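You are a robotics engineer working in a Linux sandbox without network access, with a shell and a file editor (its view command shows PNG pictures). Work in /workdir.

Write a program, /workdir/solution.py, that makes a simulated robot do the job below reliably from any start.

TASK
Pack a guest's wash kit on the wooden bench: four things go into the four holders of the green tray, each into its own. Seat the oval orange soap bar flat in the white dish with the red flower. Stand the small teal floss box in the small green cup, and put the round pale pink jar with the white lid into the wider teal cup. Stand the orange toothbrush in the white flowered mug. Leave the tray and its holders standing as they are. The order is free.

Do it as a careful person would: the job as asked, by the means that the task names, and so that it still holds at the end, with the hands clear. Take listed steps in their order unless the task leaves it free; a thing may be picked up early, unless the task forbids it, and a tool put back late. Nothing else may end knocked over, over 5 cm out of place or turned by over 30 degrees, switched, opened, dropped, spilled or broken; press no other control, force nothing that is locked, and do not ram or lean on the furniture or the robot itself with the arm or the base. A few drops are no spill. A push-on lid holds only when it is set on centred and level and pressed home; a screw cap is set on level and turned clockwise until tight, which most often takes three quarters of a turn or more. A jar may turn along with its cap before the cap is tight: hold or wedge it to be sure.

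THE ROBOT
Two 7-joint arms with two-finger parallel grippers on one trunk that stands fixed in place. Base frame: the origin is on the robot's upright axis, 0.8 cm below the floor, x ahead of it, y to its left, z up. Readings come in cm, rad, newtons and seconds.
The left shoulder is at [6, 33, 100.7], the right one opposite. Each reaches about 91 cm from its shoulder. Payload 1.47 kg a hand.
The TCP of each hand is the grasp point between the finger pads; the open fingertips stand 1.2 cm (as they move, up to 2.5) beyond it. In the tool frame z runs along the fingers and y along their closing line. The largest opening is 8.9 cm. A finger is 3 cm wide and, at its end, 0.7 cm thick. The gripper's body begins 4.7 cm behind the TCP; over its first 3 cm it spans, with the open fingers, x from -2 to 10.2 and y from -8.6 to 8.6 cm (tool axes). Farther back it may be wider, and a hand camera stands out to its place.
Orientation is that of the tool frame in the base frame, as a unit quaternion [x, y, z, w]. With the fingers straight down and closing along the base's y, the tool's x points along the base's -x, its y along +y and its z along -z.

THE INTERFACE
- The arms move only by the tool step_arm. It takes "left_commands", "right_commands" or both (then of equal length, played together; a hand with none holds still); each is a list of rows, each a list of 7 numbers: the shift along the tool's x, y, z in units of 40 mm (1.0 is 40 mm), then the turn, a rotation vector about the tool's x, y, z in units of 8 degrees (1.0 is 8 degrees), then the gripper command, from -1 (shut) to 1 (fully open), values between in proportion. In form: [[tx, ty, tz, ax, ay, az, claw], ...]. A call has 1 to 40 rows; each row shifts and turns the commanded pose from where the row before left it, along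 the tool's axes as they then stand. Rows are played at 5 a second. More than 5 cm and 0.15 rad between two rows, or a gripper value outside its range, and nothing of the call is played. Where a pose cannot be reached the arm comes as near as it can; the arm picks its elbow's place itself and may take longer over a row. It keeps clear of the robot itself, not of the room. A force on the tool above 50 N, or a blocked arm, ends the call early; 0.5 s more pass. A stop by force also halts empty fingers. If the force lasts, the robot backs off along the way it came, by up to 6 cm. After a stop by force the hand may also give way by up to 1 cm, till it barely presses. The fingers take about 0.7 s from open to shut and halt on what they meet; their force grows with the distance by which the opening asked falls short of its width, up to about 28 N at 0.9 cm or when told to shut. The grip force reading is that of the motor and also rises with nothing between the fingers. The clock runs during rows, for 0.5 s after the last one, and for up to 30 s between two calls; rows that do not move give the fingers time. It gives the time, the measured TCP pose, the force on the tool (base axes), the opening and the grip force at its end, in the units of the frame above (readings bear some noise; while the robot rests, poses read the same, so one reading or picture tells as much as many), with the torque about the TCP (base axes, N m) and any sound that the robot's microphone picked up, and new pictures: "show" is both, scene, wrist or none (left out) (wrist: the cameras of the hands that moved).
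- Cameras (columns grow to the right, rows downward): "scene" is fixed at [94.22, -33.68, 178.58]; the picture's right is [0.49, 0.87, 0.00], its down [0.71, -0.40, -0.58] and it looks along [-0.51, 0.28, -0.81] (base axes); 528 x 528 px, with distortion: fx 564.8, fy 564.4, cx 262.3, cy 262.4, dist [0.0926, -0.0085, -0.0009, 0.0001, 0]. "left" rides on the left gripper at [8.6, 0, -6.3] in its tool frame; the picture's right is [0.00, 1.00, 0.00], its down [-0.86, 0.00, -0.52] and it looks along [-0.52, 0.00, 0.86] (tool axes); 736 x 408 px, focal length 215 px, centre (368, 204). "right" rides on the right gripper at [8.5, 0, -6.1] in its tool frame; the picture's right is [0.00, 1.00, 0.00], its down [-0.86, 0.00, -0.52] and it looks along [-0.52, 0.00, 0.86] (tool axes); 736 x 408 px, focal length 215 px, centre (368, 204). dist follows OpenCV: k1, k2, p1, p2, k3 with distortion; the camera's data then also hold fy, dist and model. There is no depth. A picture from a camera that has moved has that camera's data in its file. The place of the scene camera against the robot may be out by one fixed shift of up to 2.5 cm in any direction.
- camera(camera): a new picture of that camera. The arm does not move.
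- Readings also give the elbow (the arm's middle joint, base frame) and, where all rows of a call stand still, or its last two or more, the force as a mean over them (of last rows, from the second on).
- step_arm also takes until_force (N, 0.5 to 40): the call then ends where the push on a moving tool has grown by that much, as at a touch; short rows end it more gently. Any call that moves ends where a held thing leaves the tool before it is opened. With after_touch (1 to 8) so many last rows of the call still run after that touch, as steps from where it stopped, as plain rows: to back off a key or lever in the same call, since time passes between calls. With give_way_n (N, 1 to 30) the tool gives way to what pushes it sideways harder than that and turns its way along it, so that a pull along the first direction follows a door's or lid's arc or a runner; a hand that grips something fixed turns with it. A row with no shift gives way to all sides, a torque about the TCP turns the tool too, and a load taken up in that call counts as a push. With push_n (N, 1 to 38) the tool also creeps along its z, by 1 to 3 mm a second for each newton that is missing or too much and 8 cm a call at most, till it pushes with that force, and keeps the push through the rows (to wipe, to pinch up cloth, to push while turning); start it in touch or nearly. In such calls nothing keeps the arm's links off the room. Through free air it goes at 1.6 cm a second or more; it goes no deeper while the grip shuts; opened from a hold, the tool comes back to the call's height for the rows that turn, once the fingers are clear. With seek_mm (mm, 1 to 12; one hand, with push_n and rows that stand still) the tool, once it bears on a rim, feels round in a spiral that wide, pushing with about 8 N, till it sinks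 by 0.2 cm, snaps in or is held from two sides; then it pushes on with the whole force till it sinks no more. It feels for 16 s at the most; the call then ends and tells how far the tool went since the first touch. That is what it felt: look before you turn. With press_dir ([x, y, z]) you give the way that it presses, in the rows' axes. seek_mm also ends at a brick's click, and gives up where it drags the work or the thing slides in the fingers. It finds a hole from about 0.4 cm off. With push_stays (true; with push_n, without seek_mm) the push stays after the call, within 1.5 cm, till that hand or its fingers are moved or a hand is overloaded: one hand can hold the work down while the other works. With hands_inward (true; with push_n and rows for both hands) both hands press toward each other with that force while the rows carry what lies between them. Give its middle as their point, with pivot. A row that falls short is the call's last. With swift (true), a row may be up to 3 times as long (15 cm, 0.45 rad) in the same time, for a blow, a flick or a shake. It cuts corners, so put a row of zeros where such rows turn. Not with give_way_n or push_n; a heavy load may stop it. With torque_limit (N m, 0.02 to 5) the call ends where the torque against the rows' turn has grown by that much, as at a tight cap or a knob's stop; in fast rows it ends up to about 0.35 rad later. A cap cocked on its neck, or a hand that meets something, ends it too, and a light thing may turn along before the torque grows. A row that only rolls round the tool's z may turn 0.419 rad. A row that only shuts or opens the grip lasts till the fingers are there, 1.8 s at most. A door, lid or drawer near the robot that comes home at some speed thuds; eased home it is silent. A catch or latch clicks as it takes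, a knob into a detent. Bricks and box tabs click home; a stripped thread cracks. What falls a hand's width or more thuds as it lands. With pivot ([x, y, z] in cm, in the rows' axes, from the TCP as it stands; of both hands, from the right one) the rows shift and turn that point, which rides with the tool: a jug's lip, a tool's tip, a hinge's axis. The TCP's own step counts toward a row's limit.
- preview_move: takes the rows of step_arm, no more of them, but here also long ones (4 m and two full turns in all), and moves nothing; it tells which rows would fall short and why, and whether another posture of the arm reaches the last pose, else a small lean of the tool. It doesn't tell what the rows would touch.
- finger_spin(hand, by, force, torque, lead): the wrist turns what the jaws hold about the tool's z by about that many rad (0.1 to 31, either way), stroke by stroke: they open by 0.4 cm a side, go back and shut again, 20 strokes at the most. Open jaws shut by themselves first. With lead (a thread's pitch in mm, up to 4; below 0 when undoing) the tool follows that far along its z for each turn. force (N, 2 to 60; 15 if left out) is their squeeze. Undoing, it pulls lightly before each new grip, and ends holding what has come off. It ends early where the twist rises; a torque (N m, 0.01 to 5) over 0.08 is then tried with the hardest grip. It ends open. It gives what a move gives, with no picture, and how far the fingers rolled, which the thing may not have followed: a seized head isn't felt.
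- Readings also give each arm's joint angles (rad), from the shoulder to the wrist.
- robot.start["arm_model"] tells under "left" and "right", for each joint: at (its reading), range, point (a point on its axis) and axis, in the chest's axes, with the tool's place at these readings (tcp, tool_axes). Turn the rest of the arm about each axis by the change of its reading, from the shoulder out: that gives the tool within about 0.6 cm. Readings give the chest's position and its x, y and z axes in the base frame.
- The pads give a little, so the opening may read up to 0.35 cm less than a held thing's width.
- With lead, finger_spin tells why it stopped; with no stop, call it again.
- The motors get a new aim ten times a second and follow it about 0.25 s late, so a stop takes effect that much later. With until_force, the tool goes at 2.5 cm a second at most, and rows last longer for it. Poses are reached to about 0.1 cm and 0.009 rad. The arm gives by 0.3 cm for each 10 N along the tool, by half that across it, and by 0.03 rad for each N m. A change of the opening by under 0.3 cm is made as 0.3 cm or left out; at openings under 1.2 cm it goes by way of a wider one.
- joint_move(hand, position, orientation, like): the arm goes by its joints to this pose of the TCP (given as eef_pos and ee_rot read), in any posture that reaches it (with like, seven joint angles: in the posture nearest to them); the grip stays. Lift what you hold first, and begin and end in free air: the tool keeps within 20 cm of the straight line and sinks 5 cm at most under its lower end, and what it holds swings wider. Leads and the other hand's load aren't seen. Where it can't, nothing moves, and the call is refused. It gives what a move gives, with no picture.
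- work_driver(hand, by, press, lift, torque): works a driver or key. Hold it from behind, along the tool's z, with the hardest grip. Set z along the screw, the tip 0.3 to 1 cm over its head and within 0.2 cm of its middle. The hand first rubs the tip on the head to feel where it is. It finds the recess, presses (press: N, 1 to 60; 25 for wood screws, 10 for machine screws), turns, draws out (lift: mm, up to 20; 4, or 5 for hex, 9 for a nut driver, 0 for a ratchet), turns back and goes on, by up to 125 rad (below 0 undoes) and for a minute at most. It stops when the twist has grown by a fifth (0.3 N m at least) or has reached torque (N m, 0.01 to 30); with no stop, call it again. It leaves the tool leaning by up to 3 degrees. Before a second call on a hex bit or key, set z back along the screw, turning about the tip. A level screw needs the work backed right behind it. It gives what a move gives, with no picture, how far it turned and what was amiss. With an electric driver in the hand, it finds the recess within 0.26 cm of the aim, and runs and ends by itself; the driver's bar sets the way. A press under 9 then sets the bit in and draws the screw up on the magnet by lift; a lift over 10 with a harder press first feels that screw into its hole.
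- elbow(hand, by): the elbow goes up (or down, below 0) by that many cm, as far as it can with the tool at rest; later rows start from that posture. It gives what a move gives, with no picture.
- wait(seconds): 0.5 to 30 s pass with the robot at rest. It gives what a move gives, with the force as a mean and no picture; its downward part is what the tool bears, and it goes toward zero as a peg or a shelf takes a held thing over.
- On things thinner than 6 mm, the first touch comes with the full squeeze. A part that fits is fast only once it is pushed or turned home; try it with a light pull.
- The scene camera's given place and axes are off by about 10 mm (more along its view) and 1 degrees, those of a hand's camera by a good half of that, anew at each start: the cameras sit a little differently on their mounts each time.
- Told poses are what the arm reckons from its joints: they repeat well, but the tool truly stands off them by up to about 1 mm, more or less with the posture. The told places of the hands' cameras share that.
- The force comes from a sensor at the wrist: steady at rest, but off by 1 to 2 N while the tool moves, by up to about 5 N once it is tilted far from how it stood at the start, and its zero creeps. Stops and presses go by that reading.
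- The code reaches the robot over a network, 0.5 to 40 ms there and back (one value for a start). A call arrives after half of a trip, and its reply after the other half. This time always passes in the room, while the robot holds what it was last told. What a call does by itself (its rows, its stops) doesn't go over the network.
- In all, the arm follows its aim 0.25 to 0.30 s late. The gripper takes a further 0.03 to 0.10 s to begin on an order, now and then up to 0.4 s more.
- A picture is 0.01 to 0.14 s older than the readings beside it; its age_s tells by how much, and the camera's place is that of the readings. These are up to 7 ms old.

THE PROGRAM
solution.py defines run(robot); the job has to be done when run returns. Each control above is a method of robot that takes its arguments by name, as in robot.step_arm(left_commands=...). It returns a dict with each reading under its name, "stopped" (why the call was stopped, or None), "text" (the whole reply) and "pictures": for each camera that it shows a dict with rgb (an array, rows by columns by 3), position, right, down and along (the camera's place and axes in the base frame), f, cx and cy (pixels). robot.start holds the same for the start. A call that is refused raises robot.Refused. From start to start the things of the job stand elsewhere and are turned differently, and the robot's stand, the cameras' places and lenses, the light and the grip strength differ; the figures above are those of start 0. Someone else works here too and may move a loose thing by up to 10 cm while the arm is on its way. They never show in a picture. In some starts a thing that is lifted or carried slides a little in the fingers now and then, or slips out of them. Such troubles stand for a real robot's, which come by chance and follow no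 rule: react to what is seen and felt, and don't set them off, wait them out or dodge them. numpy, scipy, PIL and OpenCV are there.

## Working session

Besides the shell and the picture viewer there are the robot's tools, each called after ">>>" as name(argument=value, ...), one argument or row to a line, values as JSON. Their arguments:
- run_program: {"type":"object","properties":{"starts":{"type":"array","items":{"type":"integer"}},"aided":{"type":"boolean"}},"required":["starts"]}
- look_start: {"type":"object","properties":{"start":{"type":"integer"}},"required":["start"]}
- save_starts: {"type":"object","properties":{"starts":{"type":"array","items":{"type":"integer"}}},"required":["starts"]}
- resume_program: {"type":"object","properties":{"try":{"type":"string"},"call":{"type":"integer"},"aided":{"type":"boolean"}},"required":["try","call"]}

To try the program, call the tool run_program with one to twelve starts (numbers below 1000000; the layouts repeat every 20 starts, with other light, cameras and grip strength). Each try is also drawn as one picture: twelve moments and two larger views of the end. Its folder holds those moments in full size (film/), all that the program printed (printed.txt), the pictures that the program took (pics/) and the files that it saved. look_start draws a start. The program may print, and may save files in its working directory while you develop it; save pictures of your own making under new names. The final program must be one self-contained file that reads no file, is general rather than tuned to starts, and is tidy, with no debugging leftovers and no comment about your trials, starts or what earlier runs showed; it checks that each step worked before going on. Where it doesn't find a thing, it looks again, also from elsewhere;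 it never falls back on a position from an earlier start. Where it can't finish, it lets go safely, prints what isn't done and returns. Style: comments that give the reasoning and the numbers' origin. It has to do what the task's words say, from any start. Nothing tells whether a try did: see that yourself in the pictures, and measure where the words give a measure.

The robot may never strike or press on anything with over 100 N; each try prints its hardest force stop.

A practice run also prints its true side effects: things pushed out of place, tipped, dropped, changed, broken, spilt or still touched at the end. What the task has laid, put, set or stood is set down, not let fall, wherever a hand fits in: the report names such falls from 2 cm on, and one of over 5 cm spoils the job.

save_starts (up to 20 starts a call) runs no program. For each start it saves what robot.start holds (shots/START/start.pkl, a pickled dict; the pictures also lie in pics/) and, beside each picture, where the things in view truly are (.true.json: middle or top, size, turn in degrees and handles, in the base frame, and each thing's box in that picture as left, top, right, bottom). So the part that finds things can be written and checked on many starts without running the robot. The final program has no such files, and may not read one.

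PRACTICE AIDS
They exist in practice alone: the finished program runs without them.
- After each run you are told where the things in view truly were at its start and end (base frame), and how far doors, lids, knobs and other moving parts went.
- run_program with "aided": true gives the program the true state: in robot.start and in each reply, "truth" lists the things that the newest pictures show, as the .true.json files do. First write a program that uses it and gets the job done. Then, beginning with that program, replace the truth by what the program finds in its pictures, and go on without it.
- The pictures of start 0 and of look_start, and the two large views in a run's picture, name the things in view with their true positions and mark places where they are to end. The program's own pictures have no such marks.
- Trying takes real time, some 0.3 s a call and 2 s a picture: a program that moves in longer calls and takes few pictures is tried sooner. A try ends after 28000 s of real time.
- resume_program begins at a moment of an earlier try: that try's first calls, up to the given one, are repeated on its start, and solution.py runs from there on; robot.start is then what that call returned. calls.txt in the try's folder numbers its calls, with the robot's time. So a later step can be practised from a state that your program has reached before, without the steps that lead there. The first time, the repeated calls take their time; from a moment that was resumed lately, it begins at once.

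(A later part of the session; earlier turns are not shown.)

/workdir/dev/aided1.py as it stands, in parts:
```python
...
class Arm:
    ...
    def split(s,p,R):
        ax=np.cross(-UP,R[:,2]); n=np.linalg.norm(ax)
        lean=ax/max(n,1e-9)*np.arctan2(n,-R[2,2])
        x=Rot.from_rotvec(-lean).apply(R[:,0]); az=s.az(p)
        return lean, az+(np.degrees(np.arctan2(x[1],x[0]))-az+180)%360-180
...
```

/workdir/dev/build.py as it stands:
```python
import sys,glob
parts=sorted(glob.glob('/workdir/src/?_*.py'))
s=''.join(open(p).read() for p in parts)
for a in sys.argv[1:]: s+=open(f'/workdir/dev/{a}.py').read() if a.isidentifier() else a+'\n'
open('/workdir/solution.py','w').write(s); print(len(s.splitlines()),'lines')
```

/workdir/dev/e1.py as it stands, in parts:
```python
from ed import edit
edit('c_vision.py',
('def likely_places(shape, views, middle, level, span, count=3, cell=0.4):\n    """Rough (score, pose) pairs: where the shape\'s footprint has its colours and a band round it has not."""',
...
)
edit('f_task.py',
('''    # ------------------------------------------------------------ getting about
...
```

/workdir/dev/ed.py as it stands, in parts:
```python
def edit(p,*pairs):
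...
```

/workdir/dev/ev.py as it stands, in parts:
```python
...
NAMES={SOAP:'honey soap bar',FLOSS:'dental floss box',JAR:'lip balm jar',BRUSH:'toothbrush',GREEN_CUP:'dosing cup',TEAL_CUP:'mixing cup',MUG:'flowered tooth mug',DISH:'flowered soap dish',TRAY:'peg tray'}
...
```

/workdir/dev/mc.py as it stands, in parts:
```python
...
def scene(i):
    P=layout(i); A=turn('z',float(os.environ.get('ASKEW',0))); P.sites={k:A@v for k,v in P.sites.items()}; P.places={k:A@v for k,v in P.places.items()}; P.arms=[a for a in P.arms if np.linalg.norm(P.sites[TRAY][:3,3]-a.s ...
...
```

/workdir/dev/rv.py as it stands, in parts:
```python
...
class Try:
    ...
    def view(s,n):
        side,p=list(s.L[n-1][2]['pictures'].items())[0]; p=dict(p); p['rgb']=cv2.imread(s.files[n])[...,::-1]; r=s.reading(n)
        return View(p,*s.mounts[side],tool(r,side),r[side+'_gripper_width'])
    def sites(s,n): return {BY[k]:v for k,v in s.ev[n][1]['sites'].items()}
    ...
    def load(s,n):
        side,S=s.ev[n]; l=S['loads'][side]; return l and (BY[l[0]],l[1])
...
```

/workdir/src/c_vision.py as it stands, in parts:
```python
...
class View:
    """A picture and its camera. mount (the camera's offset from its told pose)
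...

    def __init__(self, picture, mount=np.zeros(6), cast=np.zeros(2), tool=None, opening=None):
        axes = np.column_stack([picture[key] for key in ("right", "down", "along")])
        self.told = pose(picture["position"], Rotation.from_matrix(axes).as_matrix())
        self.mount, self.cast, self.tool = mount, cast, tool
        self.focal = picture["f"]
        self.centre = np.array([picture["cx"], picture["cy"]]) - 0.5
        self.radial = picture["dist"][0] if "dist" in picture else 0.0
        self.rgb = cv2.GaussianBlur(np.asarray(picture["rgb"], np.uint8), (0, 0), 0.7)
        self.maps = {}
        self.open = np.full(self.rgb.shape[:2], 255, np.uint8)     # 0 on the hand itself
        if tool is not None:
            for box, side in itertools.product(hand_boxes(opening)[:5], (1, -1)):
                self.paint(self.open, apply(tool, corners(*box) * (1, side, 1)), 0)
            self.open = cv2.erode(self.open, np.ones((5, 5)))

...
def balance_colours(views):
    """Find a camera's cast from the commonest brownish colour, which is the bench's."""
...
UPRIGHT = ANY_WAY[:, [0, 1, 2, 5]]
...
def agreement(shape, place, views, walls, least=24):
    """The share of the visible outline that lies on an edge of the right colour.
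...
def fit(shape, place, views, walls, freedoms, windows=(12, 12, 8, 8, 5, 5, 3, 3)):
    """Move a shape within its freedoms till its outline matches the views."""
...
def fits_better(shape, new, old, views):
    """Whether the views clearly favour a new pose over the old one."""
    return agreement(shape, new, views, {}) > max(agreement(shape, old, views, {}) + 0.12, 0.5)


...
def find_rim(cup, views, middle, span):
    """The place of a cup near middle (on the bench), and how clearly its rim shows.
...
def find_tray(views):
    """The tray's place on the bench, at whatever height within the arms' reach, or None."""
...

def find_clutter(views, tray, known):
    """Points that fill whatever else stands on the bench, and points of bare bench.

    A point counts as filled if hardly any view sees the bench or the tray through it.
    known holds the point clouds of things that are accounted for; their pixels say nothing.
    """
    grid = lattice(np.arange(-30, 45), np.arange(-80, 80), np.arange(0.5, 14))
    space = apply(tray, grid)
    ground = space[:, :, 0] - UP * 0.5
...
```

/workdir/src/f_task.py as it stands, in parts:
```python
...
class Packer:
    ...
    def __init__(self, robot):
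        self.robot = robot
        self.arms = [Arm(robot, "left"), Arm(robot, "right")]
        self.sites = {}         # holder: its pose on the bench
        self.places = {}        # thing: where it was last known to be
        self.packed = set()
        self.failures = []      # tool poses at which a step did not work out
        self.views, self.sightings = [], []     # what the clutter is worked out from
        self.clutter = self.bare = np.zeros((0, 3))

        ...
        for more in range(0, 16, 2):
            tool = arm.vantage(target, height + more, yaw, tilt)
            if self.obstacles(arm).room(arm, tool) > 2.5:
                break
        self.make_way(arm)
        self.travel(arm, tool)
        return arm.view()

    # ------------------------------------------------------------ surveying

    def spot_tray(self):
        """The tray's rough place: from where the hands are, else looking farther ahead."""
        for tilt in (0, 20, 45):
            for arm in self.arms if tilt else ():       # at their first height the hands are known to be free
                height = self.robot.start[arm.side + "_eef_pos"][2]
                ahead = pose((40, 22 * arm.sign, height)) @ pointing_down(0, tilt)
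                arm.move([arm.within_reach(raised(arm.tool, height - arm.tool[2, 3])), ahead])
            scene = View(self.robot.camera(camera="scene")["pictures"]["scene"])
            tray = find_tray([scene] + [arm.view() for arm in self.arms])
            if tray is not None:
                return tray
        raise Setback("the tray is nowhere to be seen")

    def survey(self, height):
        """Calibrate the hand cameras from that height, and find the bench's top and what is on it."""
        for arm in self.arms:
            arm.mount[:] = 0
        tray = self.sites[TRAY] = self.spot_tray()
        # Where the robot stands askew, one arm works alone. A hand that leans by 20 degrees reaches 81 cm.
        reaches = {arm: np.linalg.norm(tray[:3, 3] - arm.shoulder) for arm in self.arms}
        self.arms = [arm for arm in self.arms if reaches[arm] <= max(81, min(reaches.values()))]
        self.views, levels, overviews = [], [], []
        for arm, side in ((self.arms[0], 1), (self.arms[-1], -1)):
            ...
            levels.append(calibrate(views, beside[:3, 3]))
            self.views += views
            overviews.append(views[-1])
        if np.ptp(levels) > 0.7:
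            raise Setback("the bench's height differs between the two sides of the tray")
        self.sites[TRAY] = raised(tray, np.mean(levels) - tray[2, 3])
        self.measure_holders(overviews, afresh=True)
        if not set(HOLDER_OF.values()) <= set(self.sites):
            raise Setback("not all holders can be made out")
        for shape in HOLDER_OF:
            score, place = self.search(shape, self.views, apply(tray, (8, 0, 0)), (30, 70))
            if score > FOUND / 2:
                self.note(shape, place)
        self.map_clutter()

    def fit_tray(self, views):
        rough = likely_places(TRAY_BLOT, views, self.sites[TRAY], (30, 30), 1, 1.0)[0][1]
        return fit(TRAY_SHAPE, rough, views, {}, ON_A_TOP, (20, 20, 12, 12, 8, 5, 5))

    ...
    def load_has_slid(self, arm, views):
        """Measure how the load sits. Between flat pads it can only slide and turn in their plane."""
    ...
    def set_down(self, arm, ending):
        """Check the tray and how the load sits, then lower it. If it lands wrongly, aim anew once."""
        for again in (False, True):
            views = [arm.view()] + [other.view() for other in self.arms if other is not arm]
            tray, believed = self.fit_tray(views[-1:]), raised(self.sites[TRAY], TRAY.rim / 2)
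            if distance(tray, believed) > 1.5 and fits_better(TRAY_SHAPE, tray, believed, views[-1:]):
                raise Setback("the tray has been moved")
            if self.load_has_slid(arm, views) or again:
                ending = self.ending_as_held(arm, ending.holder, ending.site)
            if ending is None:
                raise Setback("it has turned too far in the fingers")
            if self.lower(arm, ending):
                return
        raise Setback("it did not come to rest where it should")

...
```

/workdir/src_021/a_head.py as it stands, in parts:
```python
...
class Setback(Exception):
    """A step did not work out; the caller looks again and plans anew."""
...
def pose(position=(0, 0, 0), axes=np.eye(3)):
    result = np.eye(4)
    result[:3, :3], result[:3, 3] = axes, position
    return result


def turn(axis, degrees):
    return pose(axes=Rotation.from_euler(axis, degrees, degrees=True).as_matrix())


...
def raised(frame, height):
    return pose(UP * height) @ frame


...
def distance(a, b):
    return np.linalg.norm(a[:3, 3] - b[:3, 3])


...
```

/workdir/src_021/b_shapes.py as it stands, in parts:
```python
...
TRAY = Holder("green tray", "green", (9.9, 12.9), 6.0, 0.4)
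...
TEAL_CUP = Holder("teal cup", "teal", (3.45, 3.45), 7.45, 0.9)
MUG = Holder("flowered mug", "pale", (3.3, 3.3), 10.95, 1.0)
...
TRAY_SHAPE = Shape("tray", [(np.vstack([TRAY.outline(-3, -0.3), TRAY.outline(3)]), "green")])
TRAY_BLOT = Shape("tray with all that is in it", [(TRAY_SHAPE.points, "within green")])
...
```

>>> run_program(
  starts=[406,3006,2046,5006],
  aided=true,
)

```text
start 406: the program ran to its end; ended at 269 s after 159 calls; force stops 0; side effects: none; picture: runs/032_start406/film.png
truly, at the start (base frame, cm): dental floss box middle [65.2, 9.0, 88.9], turned -138.0 degrees; dosing cup top [44.1, 35.5, 87.4], turned -49.0 degrees; honey soap bar middle [50.5, 69.3, 88.0], turned -68.0 degrees; flower dish top [36.7, 45.5, 87.5], turned 41.0 degrees; lip balm jar middle [23.7, 58.1, 88.4], turned -49.0 degrees; mixing cup middle [43.5, 52.9, 90.5], turned -49.0 degrees; toothbrush middle [65.0, 32.8, 87.3], turned 57.0 degrees; rose mug top [51.7, 42.0, 87.5], turned -49.0 degrees; flowered soap dish middle [36.7, 45.5, 88.1], turned 41.0 degrees; peg tray middle [43.3, 44.7, 89.5], turned -49.0 degrees; flowered tooth mug middle [51.7, 42.0, 92.2], turned -49.0 degrees; dosing cup middle [44.1, 35.5, 90.0], turned -49.0 degrees; lip balm jar lid middle [23.7, 58.1, 89.9], turned -49.0 degrees; measuring jug middle [62.7, 55.4, 92.6], turned -39.0 degrees; battery middle [59.5, 67.2, 89.1], turned -49.0 degrees; battery middle [57.4, 69.6, 89.1], turned -49.0 degrees
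truly, at the end (base frame, cm): dental floss box middle [44.1, 35.6, 89.8], turned 179.0 degrees; dosing cup top [44.1, 35.6, 87.4], turned -49.0 degrees; honey soap bar middle [36.6, 45.6, 89.0], turned -50.0 degrees; flower dish top [36.7, 45.5, 87.5], turned 41.0 degrees; lip balm jar middle [44.1, 52.9, 89.3], turned -71.0 degrees; mixing cup middle [44.1, 52.9, 90.5], turned -49.0 degrees; toothbrush middle [53.0, 41.2, 96.5], turned -29.0 degrees; comb middle [31.0, 89.7, 86.7], turned -54.0 degrees; toothbrush middle [38.1, 94.8, 87.3], turned -46.0 degrees; open tin of wood wax middle [18.3, 97.8, 87.6], turned -49.0 degrees; waxing pad middle [26.2, 105.4, 88.1]; toothbrush middle [7.6, 77.5, 87.1], turned -49.0 degrees; battery tester switch middle [53.9, 75.5, 88.9], turned to -7.0 degrees (shut -7.0, open 7.0); battery tester middle [54.9, 78.7, 88.2], turned -49.0 degrees; ultraviolet steriliser start button middle [51.0, 99.7, 88.7], slid to -0.0 (shut 0.0, open 0.3); battery middle [57.4, 69.6, 89.1], turned -49.0 degrees
truly, parts that move: left bench top drawer slides from 0 (shut) to 343 (open) mm: 0 at the start, 0 to 0 on the way, 0 at the end; battery tester switch turns from -7 (shut) to 7 (open) degrees: -7 at the start, -7 to -7 on the way, -7 at the end; battery tester bay spring contact slides from 0 (shut) to 3 (open) mm: -0 at the start, -0 to -0 on the way, -0 at the end; right bench top drawer slides from 0 (shut) to 343 (open) mm: 0 at the start, 0 to 0 on the way, 0 at the end; ultraviolet steriliser start button slides from 0 (shut) to 3 (open) mm: -0 at the start, -0 to -0 on the way, -0 at the end

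start 3006: the program ran to its end; ended at 386 s after 227 calls; force stops 0; side effects: none; picture: runs/032_start3006/film.png
truly, at the start (base frame, cm): dental floss box middle [65.2, 9.0, 89.0], turned -138.0 degrees; dosing cup top [44.1, 35.5, 87.5], turned -49.0 degrees; honey soap bar middle [50.5, 69.3, 88.1], turned -68.0 degrees; flower dish top [36.7, 45.5, 87.6], turned 41.0 degrees; lip balm jar middle [23.7, 58.1, 88.5], turned -49.0 degrees; mixing cup middle [43.5, 52.9, 90.6], turned -49.0 degrees; toothbrush middle [65.0, 32.8, 87.4], turned 57.0 degrees; dosing cup middle [44.1, 35.5, 90.1], turned -49.0 degrees; flowered soap dish middle [36.7, 45.5, 88.2], turned 41.0 degrees; flowered tooth mug middle [51.7, 42.0, 92.3], turned -49.0 degrees; peg tray middle [43.3, 44.7, 89.6], turned -49.0 degrees; lip balm jar lid middle [23.7, 58.1, 90.0], turned -49.0 degrees
truly, at the end (base frame, cm): dental floss box middle [43.9, 35.5, 89.9], turned -180.0 degrees; dosing cup top [44.0, 35.5, 87.5], turned -50.0 degrees; honey soap bar middle [36.8, 45.6, 89.1], turned -46.0 degrees; flower dish top [36.6, 45.5, 87.6], turned 41.0 degrees; lip balm jar middle [43.4, 53.5, 89.4], turned -72.0 degrees; mixing cup middle [43.4, 53.5, 90.6], turned -50.0 degrees; toothbrush middle [52.9, 42.0, 96.6], turned -14.0 degrees; comb middle [31.0, 89.7, 86.8], turned -54.0 degrees; toothbrush middle [38.1, 94.8, 87.4], turned -46.0 degrees; open tin of wood wax middle [18.3, 97.8, 87.7], turned -49.0 degrees; waxing pad middle [26.2, 105.4, 88.1]; toothbrush middle [7.6, 77.5, 87.2], turned -49.0 degrees; battery tester switch middle [53.9, 75.5, 89.0], turned to -7.0 degrees (shut -7.0, open 7.0); battery tester middle [54.9, 78.7, 88.3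], turned -49.0 degrees; ultraviolet steriliser start button middle [51.0, 99.7, 88.8], slid to -0.0 (shut 0.0, open 0.3); battery middle [57.4, 69.6, 89.2], turned -49.0 degrees
truly, parts that move: battery tester switch turns from -7 (shut) to 7 (open) degrees: -7 at the start, -7 to -7 on the way, -7 at the end; battery tester bay spring contact slides from 0 (shut) to 3 (open) mm: -0 at the start, -0 to -0 on the way, -0 at the end; wax warmer dial turns from 0 (shut) to 180 (open) degrees: 0 at the start, 0 to 0 on the way, 0 at the end; right bench top drawer slides from 0 (shut) to 343 (open) mm: 0 at the start, 0 to 0 on the way, 0 at the end; ultraviolet steriliser start button slides from 0 (shut) to 3 (open) mm: -0 at the start, -0 to -0 on the way, -0 at the end

start 2046: the program ran to its end; ended at 268 s after 158 calls; force stops 0; side effects: none; picture: runs/032_start2046/film.png
truly, at the start (base frame, cm): dental floss box middle [65.2, 9.0, 88.7], turned -138.0 degrees; dosing cup top [44.1, 35.5, 87.2], turned -49.0 degrees; honey soap bar middle [50.5, 69.3, 87.8], turned -68.0 degrees; flower dish top [36.6, 45.6, 87.3], turned 41.0 degrees; lip balm jar middle [23.7, 58.1, 88.2], turned -49.0 degrees; mixing cup middle [43.5, 52.9, 90.2], turned -49.0 degrees; toothbrush middle [65.0, 32.8, 87.1], turned 57.0 degrees; flowered soap dish middle [36.6, 45.6, 87.9], turned 41.0 degrees; lip balm jar lid middle [23.7, 58.1, 89.7], turned -49.0 degrees; peg tray middle [43.3, 44.7, 89.3], turned -49.0 degrees; flowered tooth mug middle [51.6, 42.1, 92.0], turned -49.0 degrees; dosing cup middle [44.1, 35.5, 89.7], turned -49.0 degrees; measuring jug middle [62.7, 55.4, 92.3], turned -39.0 degrees; battery middle [57.4, 69.7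, 88.8], turned -49.0 degrees; battery middle [59.5, 67.2, 88.8], turned -49.0 degrees
truly, at the end (base frame, cm): dental floss box middle [44.1, 35.6, 89.6], turned 180.0 degrees; dosing cup top [44.1, 35.5, 87.2], turned -49.0 degrees; honey soap bar middle [36.7, 45.6, 88.8], turned -49.0 degrees; flower dish top [36.6, 45.6, 87.3], turned 41.0 degrees; lip balm jar middle [43.3, 53.4, 89.1], turned -78.0 degrees; mixing cup middle [43.4, 53.3, 90.2], turned -48.0 degrees; toothbrush middle [53.1, 41.1, 96.2], turned -31.0 degrees; comb middle [31.0, 89.7, 86.5], turned -54.0 degrees; toothbrush middle [38.1, 94.9, 87.1], turned -46.0 degrees; open tin of wood wax middle [18.2, 97.8, 87.4], turned -49.0 degrees; waxing pad middle [26.2, 105.5, 87.8]; toothbrush middle [7.5, 77.5, 86.9], turned -49.0 degrees; battery tester switch middle [53.9, 75.5, 88.7], turned to -7.0 degrees (shut -7.0, open 7.0); battery tester middle [54.9, 78.7, 88.0], turned -49.0 degrees; ultraviolet steriliser start button middle [51.0, 99.7, 88.5], slid to -0.0 (shut 0.0, open 0.3); battery middle [57.4, 69.7, 88.8], turned -49.0 degrees
truly, parts that move: battery tester switch turns from -7 (shut) to 7 (open) degrees: -7 at the start, -7 to -7 on the way, -7 at the end; battery tester bay spring contact slides from 0 (shut) to 3 (open) mm: -0 at the start, -0 to -0 on the way, -0 at the end; right bench top drawer slides from 0 (shut) to 343 (open) mm: 0 at the start, 0 to 0 on the way, 0 at the end; wax warmer dial turns from 0 (shut) to 180 (open) degrees: 0 at the start, 0 to 0 on the way, 0 at the end; ultraviolet steriliser start button slides from 0 (shut) to 3 (open) mm: -0 at the start, -0 to -0 on the way, -0 at the end

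start 5006: the program ran to its end; ended at 274 s after 159 calls; force stops 0; side effects: none; picture: runs/032_start5006/film.png
truly, at the start (base frame, cm): dental floss box middle [65.2, 9.0, 88.6], turned -138.0 degrees; dosing cup top [44.1, 35.5, 87.1], turned -49.0 degrees; honey soap bar middle [50.5, 69.3, 87.7], turned -68.0 degrees; flower dish top [36.7, 45.5, 87.2], turned 41.0 degrees; lip balm jar middle [23.7, 58.1, 88.1], turned -49.0 degrees; mixing cup middle [43.5, 52.9, 90.2], turned -49.0 degrees; toothbrush middle [65.0, 32.8, 87.0], turned 57.0 degrees; dosing cup middle [44.1, 35.5, 89.7], turned -49.0 degrees; flowered soap dish middle [36.7, 45.5, 87.8], turned 41.0 degrees; peg tray middle [43.3, 44.7, 89.2], turned -49.0 degrees; flowered tooth mug middle [51.7, 42.0, 91.9], turned -49.0 degrees; lip balm jar lid middle [23.7, 58.1, 89.6], turned -49.0 degrees
truly, at the end (base frame, cm): dental floss box middle [44.1, 35.5, 89.5], turned -180.0 degrees; dosing cup top [44.1, 35.5, 87.1], turned -49.0 degrees; honey soap bar middle [36.7, 45.5, 88.7], turned -49.0 degrees; flower dish top [36.7, 45.5, 87.2], turned 41.0 degrees; lip balm jar middle [43.8, 53.1, 89.0], turned -75.0 degrees; mixing cup middle [43.8, 53.2, 90.2], turned -49.0 degrees; toothbrush middle [53.1, 41.1, 96.2], turned -31.0 degrees; comb middle [31.0, 89.7, 86.4], turned -54.0 degrees; toothbrush middle [38.1, 94.8, 87.0], turned -46.0 degrees; open tin of wood wax middle [18.3, 97.8, 87.3], turned -49.0 degrees; waxing pad middle [26.2, 105.4, 87.8]; toothbrush middle [7.6, 77.5, 86.8], turned -49.0 degrees; battery tester switch middle [53.9, 75.5, 88.6], turned to -7.0 degrees (shut -7.0, open 7.0); battery tester middle [54.9, 78.7, 87.9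], turned -49.0 degrees; ultraviolet steriliser start button middle [51.0, 99.7, 88.4], slid to -0.0 (shut 0.0, open 0.3); battery middle [57.4, 69.6, 88.8], turned -49.0 degrees
truly, parts that move: left bench top drawer slides from 0 (shut) to 343 (open) mm: 0 at the start, 0 to 0 on the way, 0 at the end; battery tester switch turns from -7 (shut) to 7 (open) degrees: -7 at the start, -7 to -7 on the way, -7 at the end; battery tester bay spring contact slides from 0 (shut) to 3 (open) mm: -0 at the start, -0 to -0 on the way, -0 at the end; right bench top drawer slides from 0 (shut) to 343 (open) mm: 0 at the start, 0 to 0 on the way, 0 at the end; ultraviolet steriliser start button slides from 0 (shut) to 3 (open) mm: -0 at the start, -0 to -0 on the way, -0 at the end
```

```bash
cd /workdir/dev && python sm.py 32 14; cut -c1-190 ../runs/032_start406/out.txt | grep -v search; grep -h "calibrated\|tray check" ../runs/032_start{3006,2046,5006}/out.txt; grep -h holders ../runs/032_start{3006,2046,5006}/out.txt
```

```text
== 2046 OK 158 calls
   [68 113s] SLID soap bar [-0.    0.08  0.02] tilt 5 vs 0 w 6.31
   [126 217s] stays 0.52 [ 54.18  40.56 108.34] err [ 0.18  0.06 -0.06] dyaw 1 tilt 72 fit 0.83 [ 53.53  40.94 108.66] err [-0.47  0.44  0.26] dyaw 2 tilt 72 turned 5 5 TAKEN
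   [128 218s] SLID toothbrush [ 0.19 -0.13  0.6 ] tilt 67 vs 72 w 0.79
== 3006 OK 227 calls
   [75 139s] SLID soap bar [-0.    0.06  0.25] tilt 8 vs 0 w 6.27
   [77 142s] stays 0.67 [36.78 45.5  96.08] err [-0.02  0.    0.28] dyaw -1 tilt 8 fit 0.80 [36.78 45.51 95.9 ] err [-0.02  0.01  0.1 ] dyaw -1 tilt 8 turned 0 9 TAKEN
   [79 144s] SLID soap bar [-0.09 -0.03  0.11] tilt 12 vs 0 w 6.27
   [131 225s] stop: stopped in row 6 (left hand): the held thing left the tool; the commanded pose is now the
   The toothbrush: it slipped from the fingers.
   [149 264s] stays 0.44 [ 54.15  40.55 108.67] err [-0.15  0.05  0.07] dyaw -1 tilt 76 fit 0.82 [ 53.89  40.7  108.75] err [-0.41  0.2   0.15] dyaw -24 tilt 76 turned 17 17 TAKEN
   [151 267s] SLID toothbrush [0.09 0.03 0.49] tilt 58 vs 72 w 0.81
   [153 275s] lowered False flowered mug [53.16 40.49] (126,-63,33) short 1.68
   [156 278s] SLID toothbrush [ 0.07 -0.01  0.48] tilt 58 vs 72 w 0.81
== 406 OK 159 calls
   [127 219s] stays 0.46 [ 54.26  40.56 108.44] err [ 0.26 -0.04 -0.16] dyaw -0 tilt 72 fit 0.74 [ 53.76  40.84 108.77] err [-0.24  0.24  0.17] dyaw -1 tilt 72 turned 9 9 TAKEN
   [129 221s] SLID toothbrush [ 0.08 -0.07  0.42] tilt 63 vs 72 w 0.81
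== 5006 OK 159 calls
   [70 122s] SLID soap bar [-0.01 -0.02  0.04] tilt 6 vs 0 w 6.32
   [127 222s] stays 0.62 [ 54.18  40.56 108.38] err [ 0.18 -0.14 -0.02] dyaw -0 tilt 72 fit 0.85 [ 53.53  40.94 108.58] err [-0.47  0.24  0.18] dyaw -1 tilt 72 turned 7 7 TAKEN
   [129 224s] SLID toothbrush [ 0.09 -0.    0.65] tilt 65 vs 72 w 0.8
[16 27s] calibrated [-0.    0.3   0.48  0.33 -0.03 -0.27] level 86.54 86.5
[28 51s] calibrated [ 0.04  0.25  0.58  0.29 -0.11 -0.29] level 86.54 86.5
[28 51s] holders tray [0.1 0.2] dish [0.  0.2] cup [0.  0.1] cup [ 0.1 -0.1] mug [-0.1  0.1]
[33 63s] plan jar left 0.3 w5.2 (-2,0,28)
[36 68s] confirm jar 0.87 shift 0.10 [23.81 58.33 88.59] err [0.11 0.23 0.19] dyaw 87 tilt 0
[40 72s] confirm jar 0.75 shift 0.04 [23.77 58.31 88.59] err [0.07 0.21 0.19] dyaw 87 tilt 0
[42 76s] picked 5.16 28.0
[45 82s] stays 0.95 [43.46 52.72 97.94] err [0.16 0.02 0.14] dyaw -78 tilt 0 fit 0.95 [43.46 52.72 97.88] err [0.16 0.02 0.08] dyaw -78 tilt 0 turned 3 3 
[51 93s] lowered True teal cup [43.56 52.79] (2,0,40) short 0.07
[55 96s] holders tray [0.1 0.2] dish [0.  0.2] cup [0.  0.1] cup [ 0.  -0.1] mug [-0.1  0.1]
[55 96s] seated jar 0.91 [44.15 52.93 89.3 ] err [ 0.05  0.03 -0.  ] dyaw 60 tilt 0
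[60 102s] plan soap bar left 0.9 w6.4 (-17,0,52)
[63 106s] confirm soap bar 0.95 shift 0.03 [50.6  69.35 88.04] err [0.1  0.05 0.04] dyaw -0 tilt 0
[67 112s] confirm soap bar 0.92 shift 0.11 [50.71 69.35 88.04] err [0.21 0.05 0.04] dyaw -0 tilt 0
[69 115s] picked 6.33 28.0
[72 124s] tray check 0.42 0.20 6.1
[72 124s] stays 0.82 [36.67 45.76 96.04] err [ 0.07  0.16 -0.06] dyaw -0 tilt 0 fit 0.88 [36.42 45.55 95.74] err [-0.18 -0.05 -0.36] dyaw -0 tilt 0 turned 0 12 
[78 136s] lowered True flowered dish [36.74 45.68] (18,0,29) short 0.00
[82 141s] seated soap bar 0.96 [36.71 45.69 88.59] err [ 0.11  0.09 -0.41] dyaw -0 tilt 0
[87 147s] plan floss box left 0.2 w1.8 (65,0,59)
[90 153s] confirm floss box 0.96 shift 0.13 [65.25  8.96 88.94] err [ 0.05 -0.04  0.04] dyaw 1 tilt 0
[94 158s] confirm floss box 0.96 shift 0.03 [65.22  8.94 88.94] err [ 0.02 -0.06  0.04] dyaw 1 tilt 0
[96 161s] picked 1.8 27.9
[99 167s] stays 0.97 [44.23 35.57 97.42] err [ 0.03 -0.03  0.02] dyaw -0 tilt 1 fit 1.00 [44.24 35.57 97.24] err [ 0.04 -0.03 -0.16] dyaw -0 tilt 1 turned 1 1 
[106 179s] lowered True green cup [44.12 35.55] (-4,0,35) short -0.01
[110 183s] holders tray [0.1 0.2] dish [0.  0.2] cup [ 0. -0.] cup [ 0.  -0.1] mug [-0.1  0.1]
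[110 183s] seated floss box 0.68 [44.17 35.69 89.71] err [ 0.07  0.09 -0.09] dyaw 1 tilt 0
[115 188s] plan toothbrush left 7.0 w0.8 (-126,-8,53)
[118 197s] confirm toothbrush 0.90 shift 0.06 [65.07 32.75 87.12] err [ 0.07 -0.05 -0.18] dyaw 0 tilt 0
[122 203s] confirm toothbrush 0.79 shift 0.28 [64.89 32.53 87.12] err [-0.11 -0.27 -0.18] dyaw 0 tilt 0
[124 206s] picked 0.81 28.1
[127 219s] tray check 0.00 0.00 42.4
[127 219s] stays 0.46 [ 54.26  40.56 108.44] err [ 0.26 -0.04 -0.16] dyaw -0 tilt 72 fit 0.74 [ 53.76  40.84 108.77] err [-0.24  0.24  0.17] dyaw -1 tilt 72 turned 9 9 TAKEN
[129 221s] SLID toothbrush [ 0.08 -0.07  0.42] tilt 63 vs 72 w 0.81
[130 226s] SLID toothbrush [ 0.05 -0.05  0.45] tilt 63 vs 72 w 0.81
[131 228s] SLID toothbrush [ 0.07 -0.03  0.36] tilt 63 vs 72 w 0.81
[134 232s] lowered True flowered mug [53.2  41.19] (140,-71,27) short 0.56
[140 244s] holders tray [0.1 0.2] dish [0.  0.2] cup [ 0. -0.] cup [ 0.  -0.1] mug [ 0. -0.]
[140 244s] seated toothbrush 0.92 [53.2  41.18 96.1 ] err [ 0.2  -0.02 -0.4 ] dyaw -1 tilt 66
[144 248s] seated jar 0.94 [44.12 52.95 89.4 ] err [0.02 0.05 0.1 ] dyaw 76 tilt 0
[148 253s] seated soap bar 0.95 [36.7  45.71 88.69] err [ 0.1   0.11 -0.31] dyaw -1 tilt 0
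[152 258s] seated floss box 0.73 [44.18 35.71 89.77] err [ 0.08  0.11 -0.03] dyaw 1 tilt 0
[158 265s] seated toothbrush 0.91 [52.97 41.4  96.24] err [-0.03  0.2  -0.26] dyaw 2 tilt 66
Done: the jar is in the teal cup.
Done: the soap bar is in the flowered dish.
Done: the floss box is in the green cup.
Done: the toothbrush is in the flowered mug.
[159 269s] end
[17 32s] calibrated [-0.55 -0.21  0.83  0.14 -0.51  0.6 ] level 86.63 86.6
[33 70s] calibrated [-0.59 -0.19  0.74  0.1  -0.45  0.65] level 86.71 86.6
[50 101s] tray check 0.61 0.43 3.0
[77 142s] tray check 0.63 0.32 5.6
[149 264s] tray check 0.00 0.00 42.4
[154 275s] tray check 0.00 0.00 42.4
[15 24s] calibrated [ 0.37  0.34  0.67 -0.02  0.24  0.09] level 86.29 86.3
[27 48s] calibrated [0.38 0.35 0.64 0.03 0.29 0.09] level 86.39 86.3
[71 121s] tray check 0.55 0.26 7.2
[126 217s] tray check 0.00 0.00 42.4
[16 27s] calibrated [ 0.8   0.13 -0.09 -0.21  0.17  0.3 ] level 86.25 86.2
[28 52s] calibrated [ 0.72  0.12 -0.11 -0.22  0.27  0.35] level 86.35 86.2
[127 222s] tray check 0.00 0.00 42.4
[33 70s] holders tray [0.  0.2] dish [-0.   0.1] cup [-0.1  0. ] cup [-0.  -0.1] mug [-0.1  0. ]
[116 200s] holders tray [0.  0.2] dish [-0.   0.1] cup [-0.  0.] cup [-0.  -0.1] mug [-0.1  0. ]
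[166 299s] holders tray [0.  0.2] dish [-0. -0.] cup [-0.  0.] cup [-0.  -0.1] mug [-0.  0.]
[208 361s] holders tray [0.  0.2] dish [0.1 0.1] cup [-0.  0.] cup [-0.  -0.1] mug [-0.  0.]
[27 48s] holders tray [0.  0.2] dish [ 0.1 -0. ] cup [-0.1  0. ] cup [-0.  -0.1] mug [-0.  -0.1]
[54 94s] holders tray [0.  0.2] dish [ 0.1 -0. ] cup [-0.1  0. ] cup [-0.1 -0.1] mug [-0.  -0.1]
[139 243s] holders tray [0.  0.2] dish [ 0.1 -0. ] cup [-0.1  0. ] cup [-0.1 -0.1] mug [-0.  0.]
[28 52s] holders tray [0.1 0.1] dish [0.  0.1] cup [-0. -0.] cup [ 0.  -0.1] mug [-0.1  0. ]
[55 98s] holders tray [0.1 0.1] dish [0.  0.1] cup [-0. -0.] cup [ 0.  -0.2] mug [-0.1  0. ]
```

View /workdir/runs/032_start406/film.png

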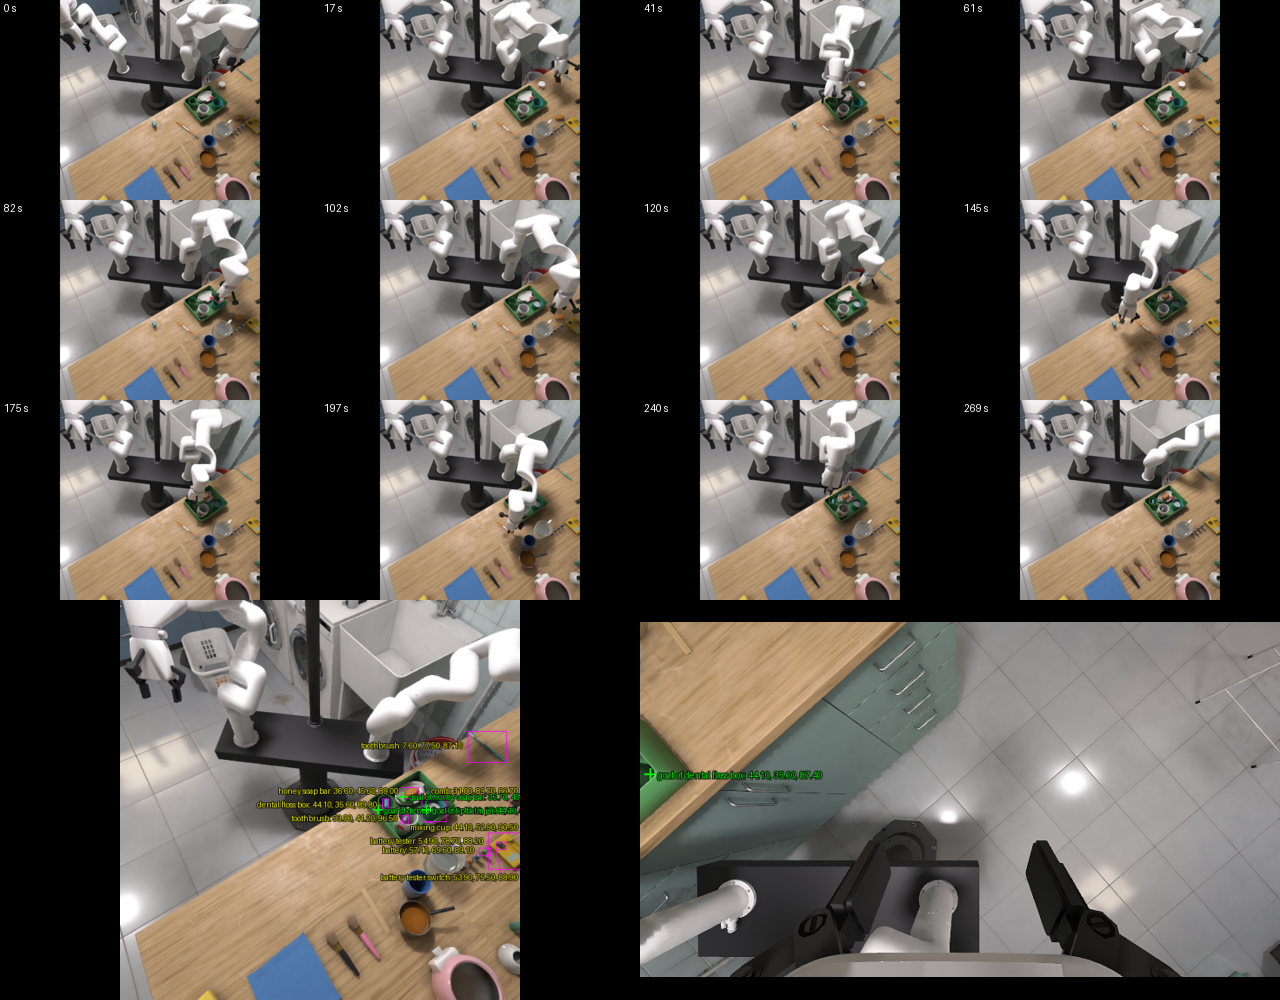

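```bash
cd /workdir/dev && cat > e2.py <<'E'
from ed import edit
edit('c_vision.py',
('def __init__(self, picture, mount=np.zeros(6), cast=np.zeros(2), tool=None, opening=None):','def __init__(self, picture, mount, cast, tool=None, opening=None):'),
)
edit('f_task.py',
('''        self.sites = {}         # holder''','''        self.scene = View(robot.start["pictures"]["scene"], np.zeros(6), np.zeros(2))
        self.sites = {}         # holder'''),
('''    # ------------------------------------------------------------ surveying
''','''    def scene_view(self):
        return View(self.robot.camera(camera="scene")["pictures"]["scene"], self.scene.mount, self.scene.cast)

    # ------------------------------------------------------------ surveying
'''),
('''            scene = View(self.robot.camera(camera="scene")["pictures"]["scene"])
            tray = find_tray([scene] + [arm.view() for arm in self.arms])
''','''            self.scene = self.scene_view()
            tray = find_tray([self.scene] + [arm.view() for arm in self.arms])
'''),
('''            raise Setback("not all holders can be made out")
''','''            raise Setback("not all holders can be made out")
        calibrate_on_tray(self.scene, self.sites[TRAY])
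'''),
('"""Calibrate the hand cameras from that height, and find','"""Calibrate the cameras from that height, and find'),
('''            views = [arm.view()] + [other.view() for other in self.arms if other is not arm]
''','                raise Setback("the tray has been moved")',
'''            # The hand's own camera sees the pads' plane edge on, so a slide needs a view from aside.
            aside = [other.view() for other in self.arms if other is not arm] or [self.scene_view()]
            tray, believed = self.fit_tray(aside), raised(self.sites[TRAY], TRAY.rim / 2)
            if distance(tray, believed) > 1.5 and fits_better(TRAY_SHAPE, tray, believed, aside):
'''),
('self.load_has_slid(arm, views) or again','self.load_has_slid(arm, [arm.view()] + aside) or again'),
)
edit('c_vision.py',
('def find_clutter(','''def calibrate_on_tray(view, site):
    """Shift a fixed camera till it sees the tray at its known site."""
    balance_colours([view])
    known = raised(site, TRAY.rim / 2)
    seen = fit(TRAY_BLOT, known, [view], {}, UPRIGHT, (20, 20, 12, 12, 8, 5, 5, 3))
    view.mount[:3] += (known - seen)[:3, 3] @ view.told[:3, :3]


def find_clutter('''))
E
python e2.py; grep -n "View(" *.py | grep -v "^e[0-9]" | cut -c1-150 | head; cat > t9.py <<'E'
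from rv import *
E=[]
for d in sorted(glob.glob('/workdir/shots/*')):
    s=pickle.load(open(d+'/start.pkl','rb')); T={t['name']:t for t in json.load(open(d+'/pics/000_scene.true.json'))['things'] if 'centre' in t}
    if 'peg tray' not in T or 'flowered tooth mug' not in T or (T['peg tray']['centre'][1]<30 and len(E)>40): continue
    t=T['peg tray']; site=pose([*t['centre'][:2],t['foot_top_z'][0]])@turn('z',t['yaw']+90)
    v=View(s['pictures']['scene'],np.zeros(6),np.zeros(2)); calibrate_on_tray(v,site)
    o=[]
    for cup in (MUG,TEAL_CUP):
        if NAMES[cup] not in T: continue
        m=np.array([*T[NAMES[cup]]['centre'][:2],site[2,3]]); X,sc=find_rim(cup,[v],m,1.5); o+=[*(X[:2,3]-m[:2]),sc]
    a=agreement(TRAY_SHAPE,raised(site,3),[v],{}); E.append(o[:2])
    if t['centre'][1]>30 or np.abs(o[:2]).max()>.5: print(d.split('/')[-1],v.mount[:3],v.cast,round(a,2),np.array(o))
print(np.std(E,0))
E
python t9.py
```

```text
col.py:7:        m,z=cal[st,side]; V=[View(p[2],m) for p in P if p[1]==side]
ev.py:7:    V=[View(p[2],m,c,tool(p[3],side),p[3][side+'_gripper_width']) for p in pics(run,st) if p[1]==side]
fing.py:13:P=pics(6,9); p=[p for p in P if p[1]=='left'][4]; v=View(p[2],cal[9,'left'][0])
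fing.py:19:    v=View(p[2],np.zeros(6)); u=np.arange(-14,14,.056); zs=np.arange(-22,6,.056)
rim.py:7:        m,z=cal[st,side]; V=[View(p[2],m) for p in P if p[1]==side]
rv.py:16:        return View(p,*s.mounts[side],tool(r,side),r[side+'_gripper_width'])
t4.py:11:def sviews(s): return [View(s['pictures']['scene'])]+[View(s['pictures'][c],tool=tool(s,c),opening=8.9) for c in ('left','right')]
vis0.py:63:            m=np.zeros(6); V=[View(p[2],m) for p in P if p[1]==side][:n]
2026 [-1.25 -0.54  0.14] [0.07 0.06] 0.99 [-0.22 -0.22  0.81 -0.1  -0.26  0.48]
2046 [ 0.64 -1.08  0.77] [0.05 0.01] 0.88 [-0.02 -0.06  0.75 -0.18 -0.3   0.56]
2106 [3.51 2.68 0.19] [-0.03 -0.02] 0.99 [ 0.02 -0.14  0.5  -0.38 -0.18  0.31]
2126 [-1.48 -1.92  0.28] [ 0.02 -0.04] 0.99 [-0.5  -0.06  0.4  -0.18 -0.14  0.28]
2146 [-2.07 -0.77  0.4 ] [-0.04 -0.01] 0.9 [-0.14 -0.38  0.64  0.06 -0.42  0.42]
3006 [ 2.62  1.71 -0.93] [0.01 0.01] 1.0 [-0.18  0.02  0.61 -0.22 -0.26  0.25]
406 [-1.94  1.69  3.15] [ 0.01 -0.01] 0.99 [-0.22 -0.3   0.69 -0.18 -0.26  0.44]
5006 [-1.55  0.26 -0.13] [ 0.02 -0.02] 0.89 [-0.22 -0.26  0.75  0.06 -0.26  0.43]
80006 [-1.77  1.96  2.58] [-0.02 -0.03] 0.93 [ 0.02 -0.18  0.85 -0.06 -0.3   0.56]
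[0.14 0.15]
```

```bash
cd /workdir && sed -i "s/View(s\['pictures'\]\['scene'\])/View(s['pictures']['scene'],np.zeros(6),np.zeros(2))/; s/View(s\['pictures'\]\[c\],tool=/View(s['pictures'][c],np.zeros(6),np.zeros(2),tool=/" dev/t4.py && python dev/build.py trace
```

```text
1718 lines
```

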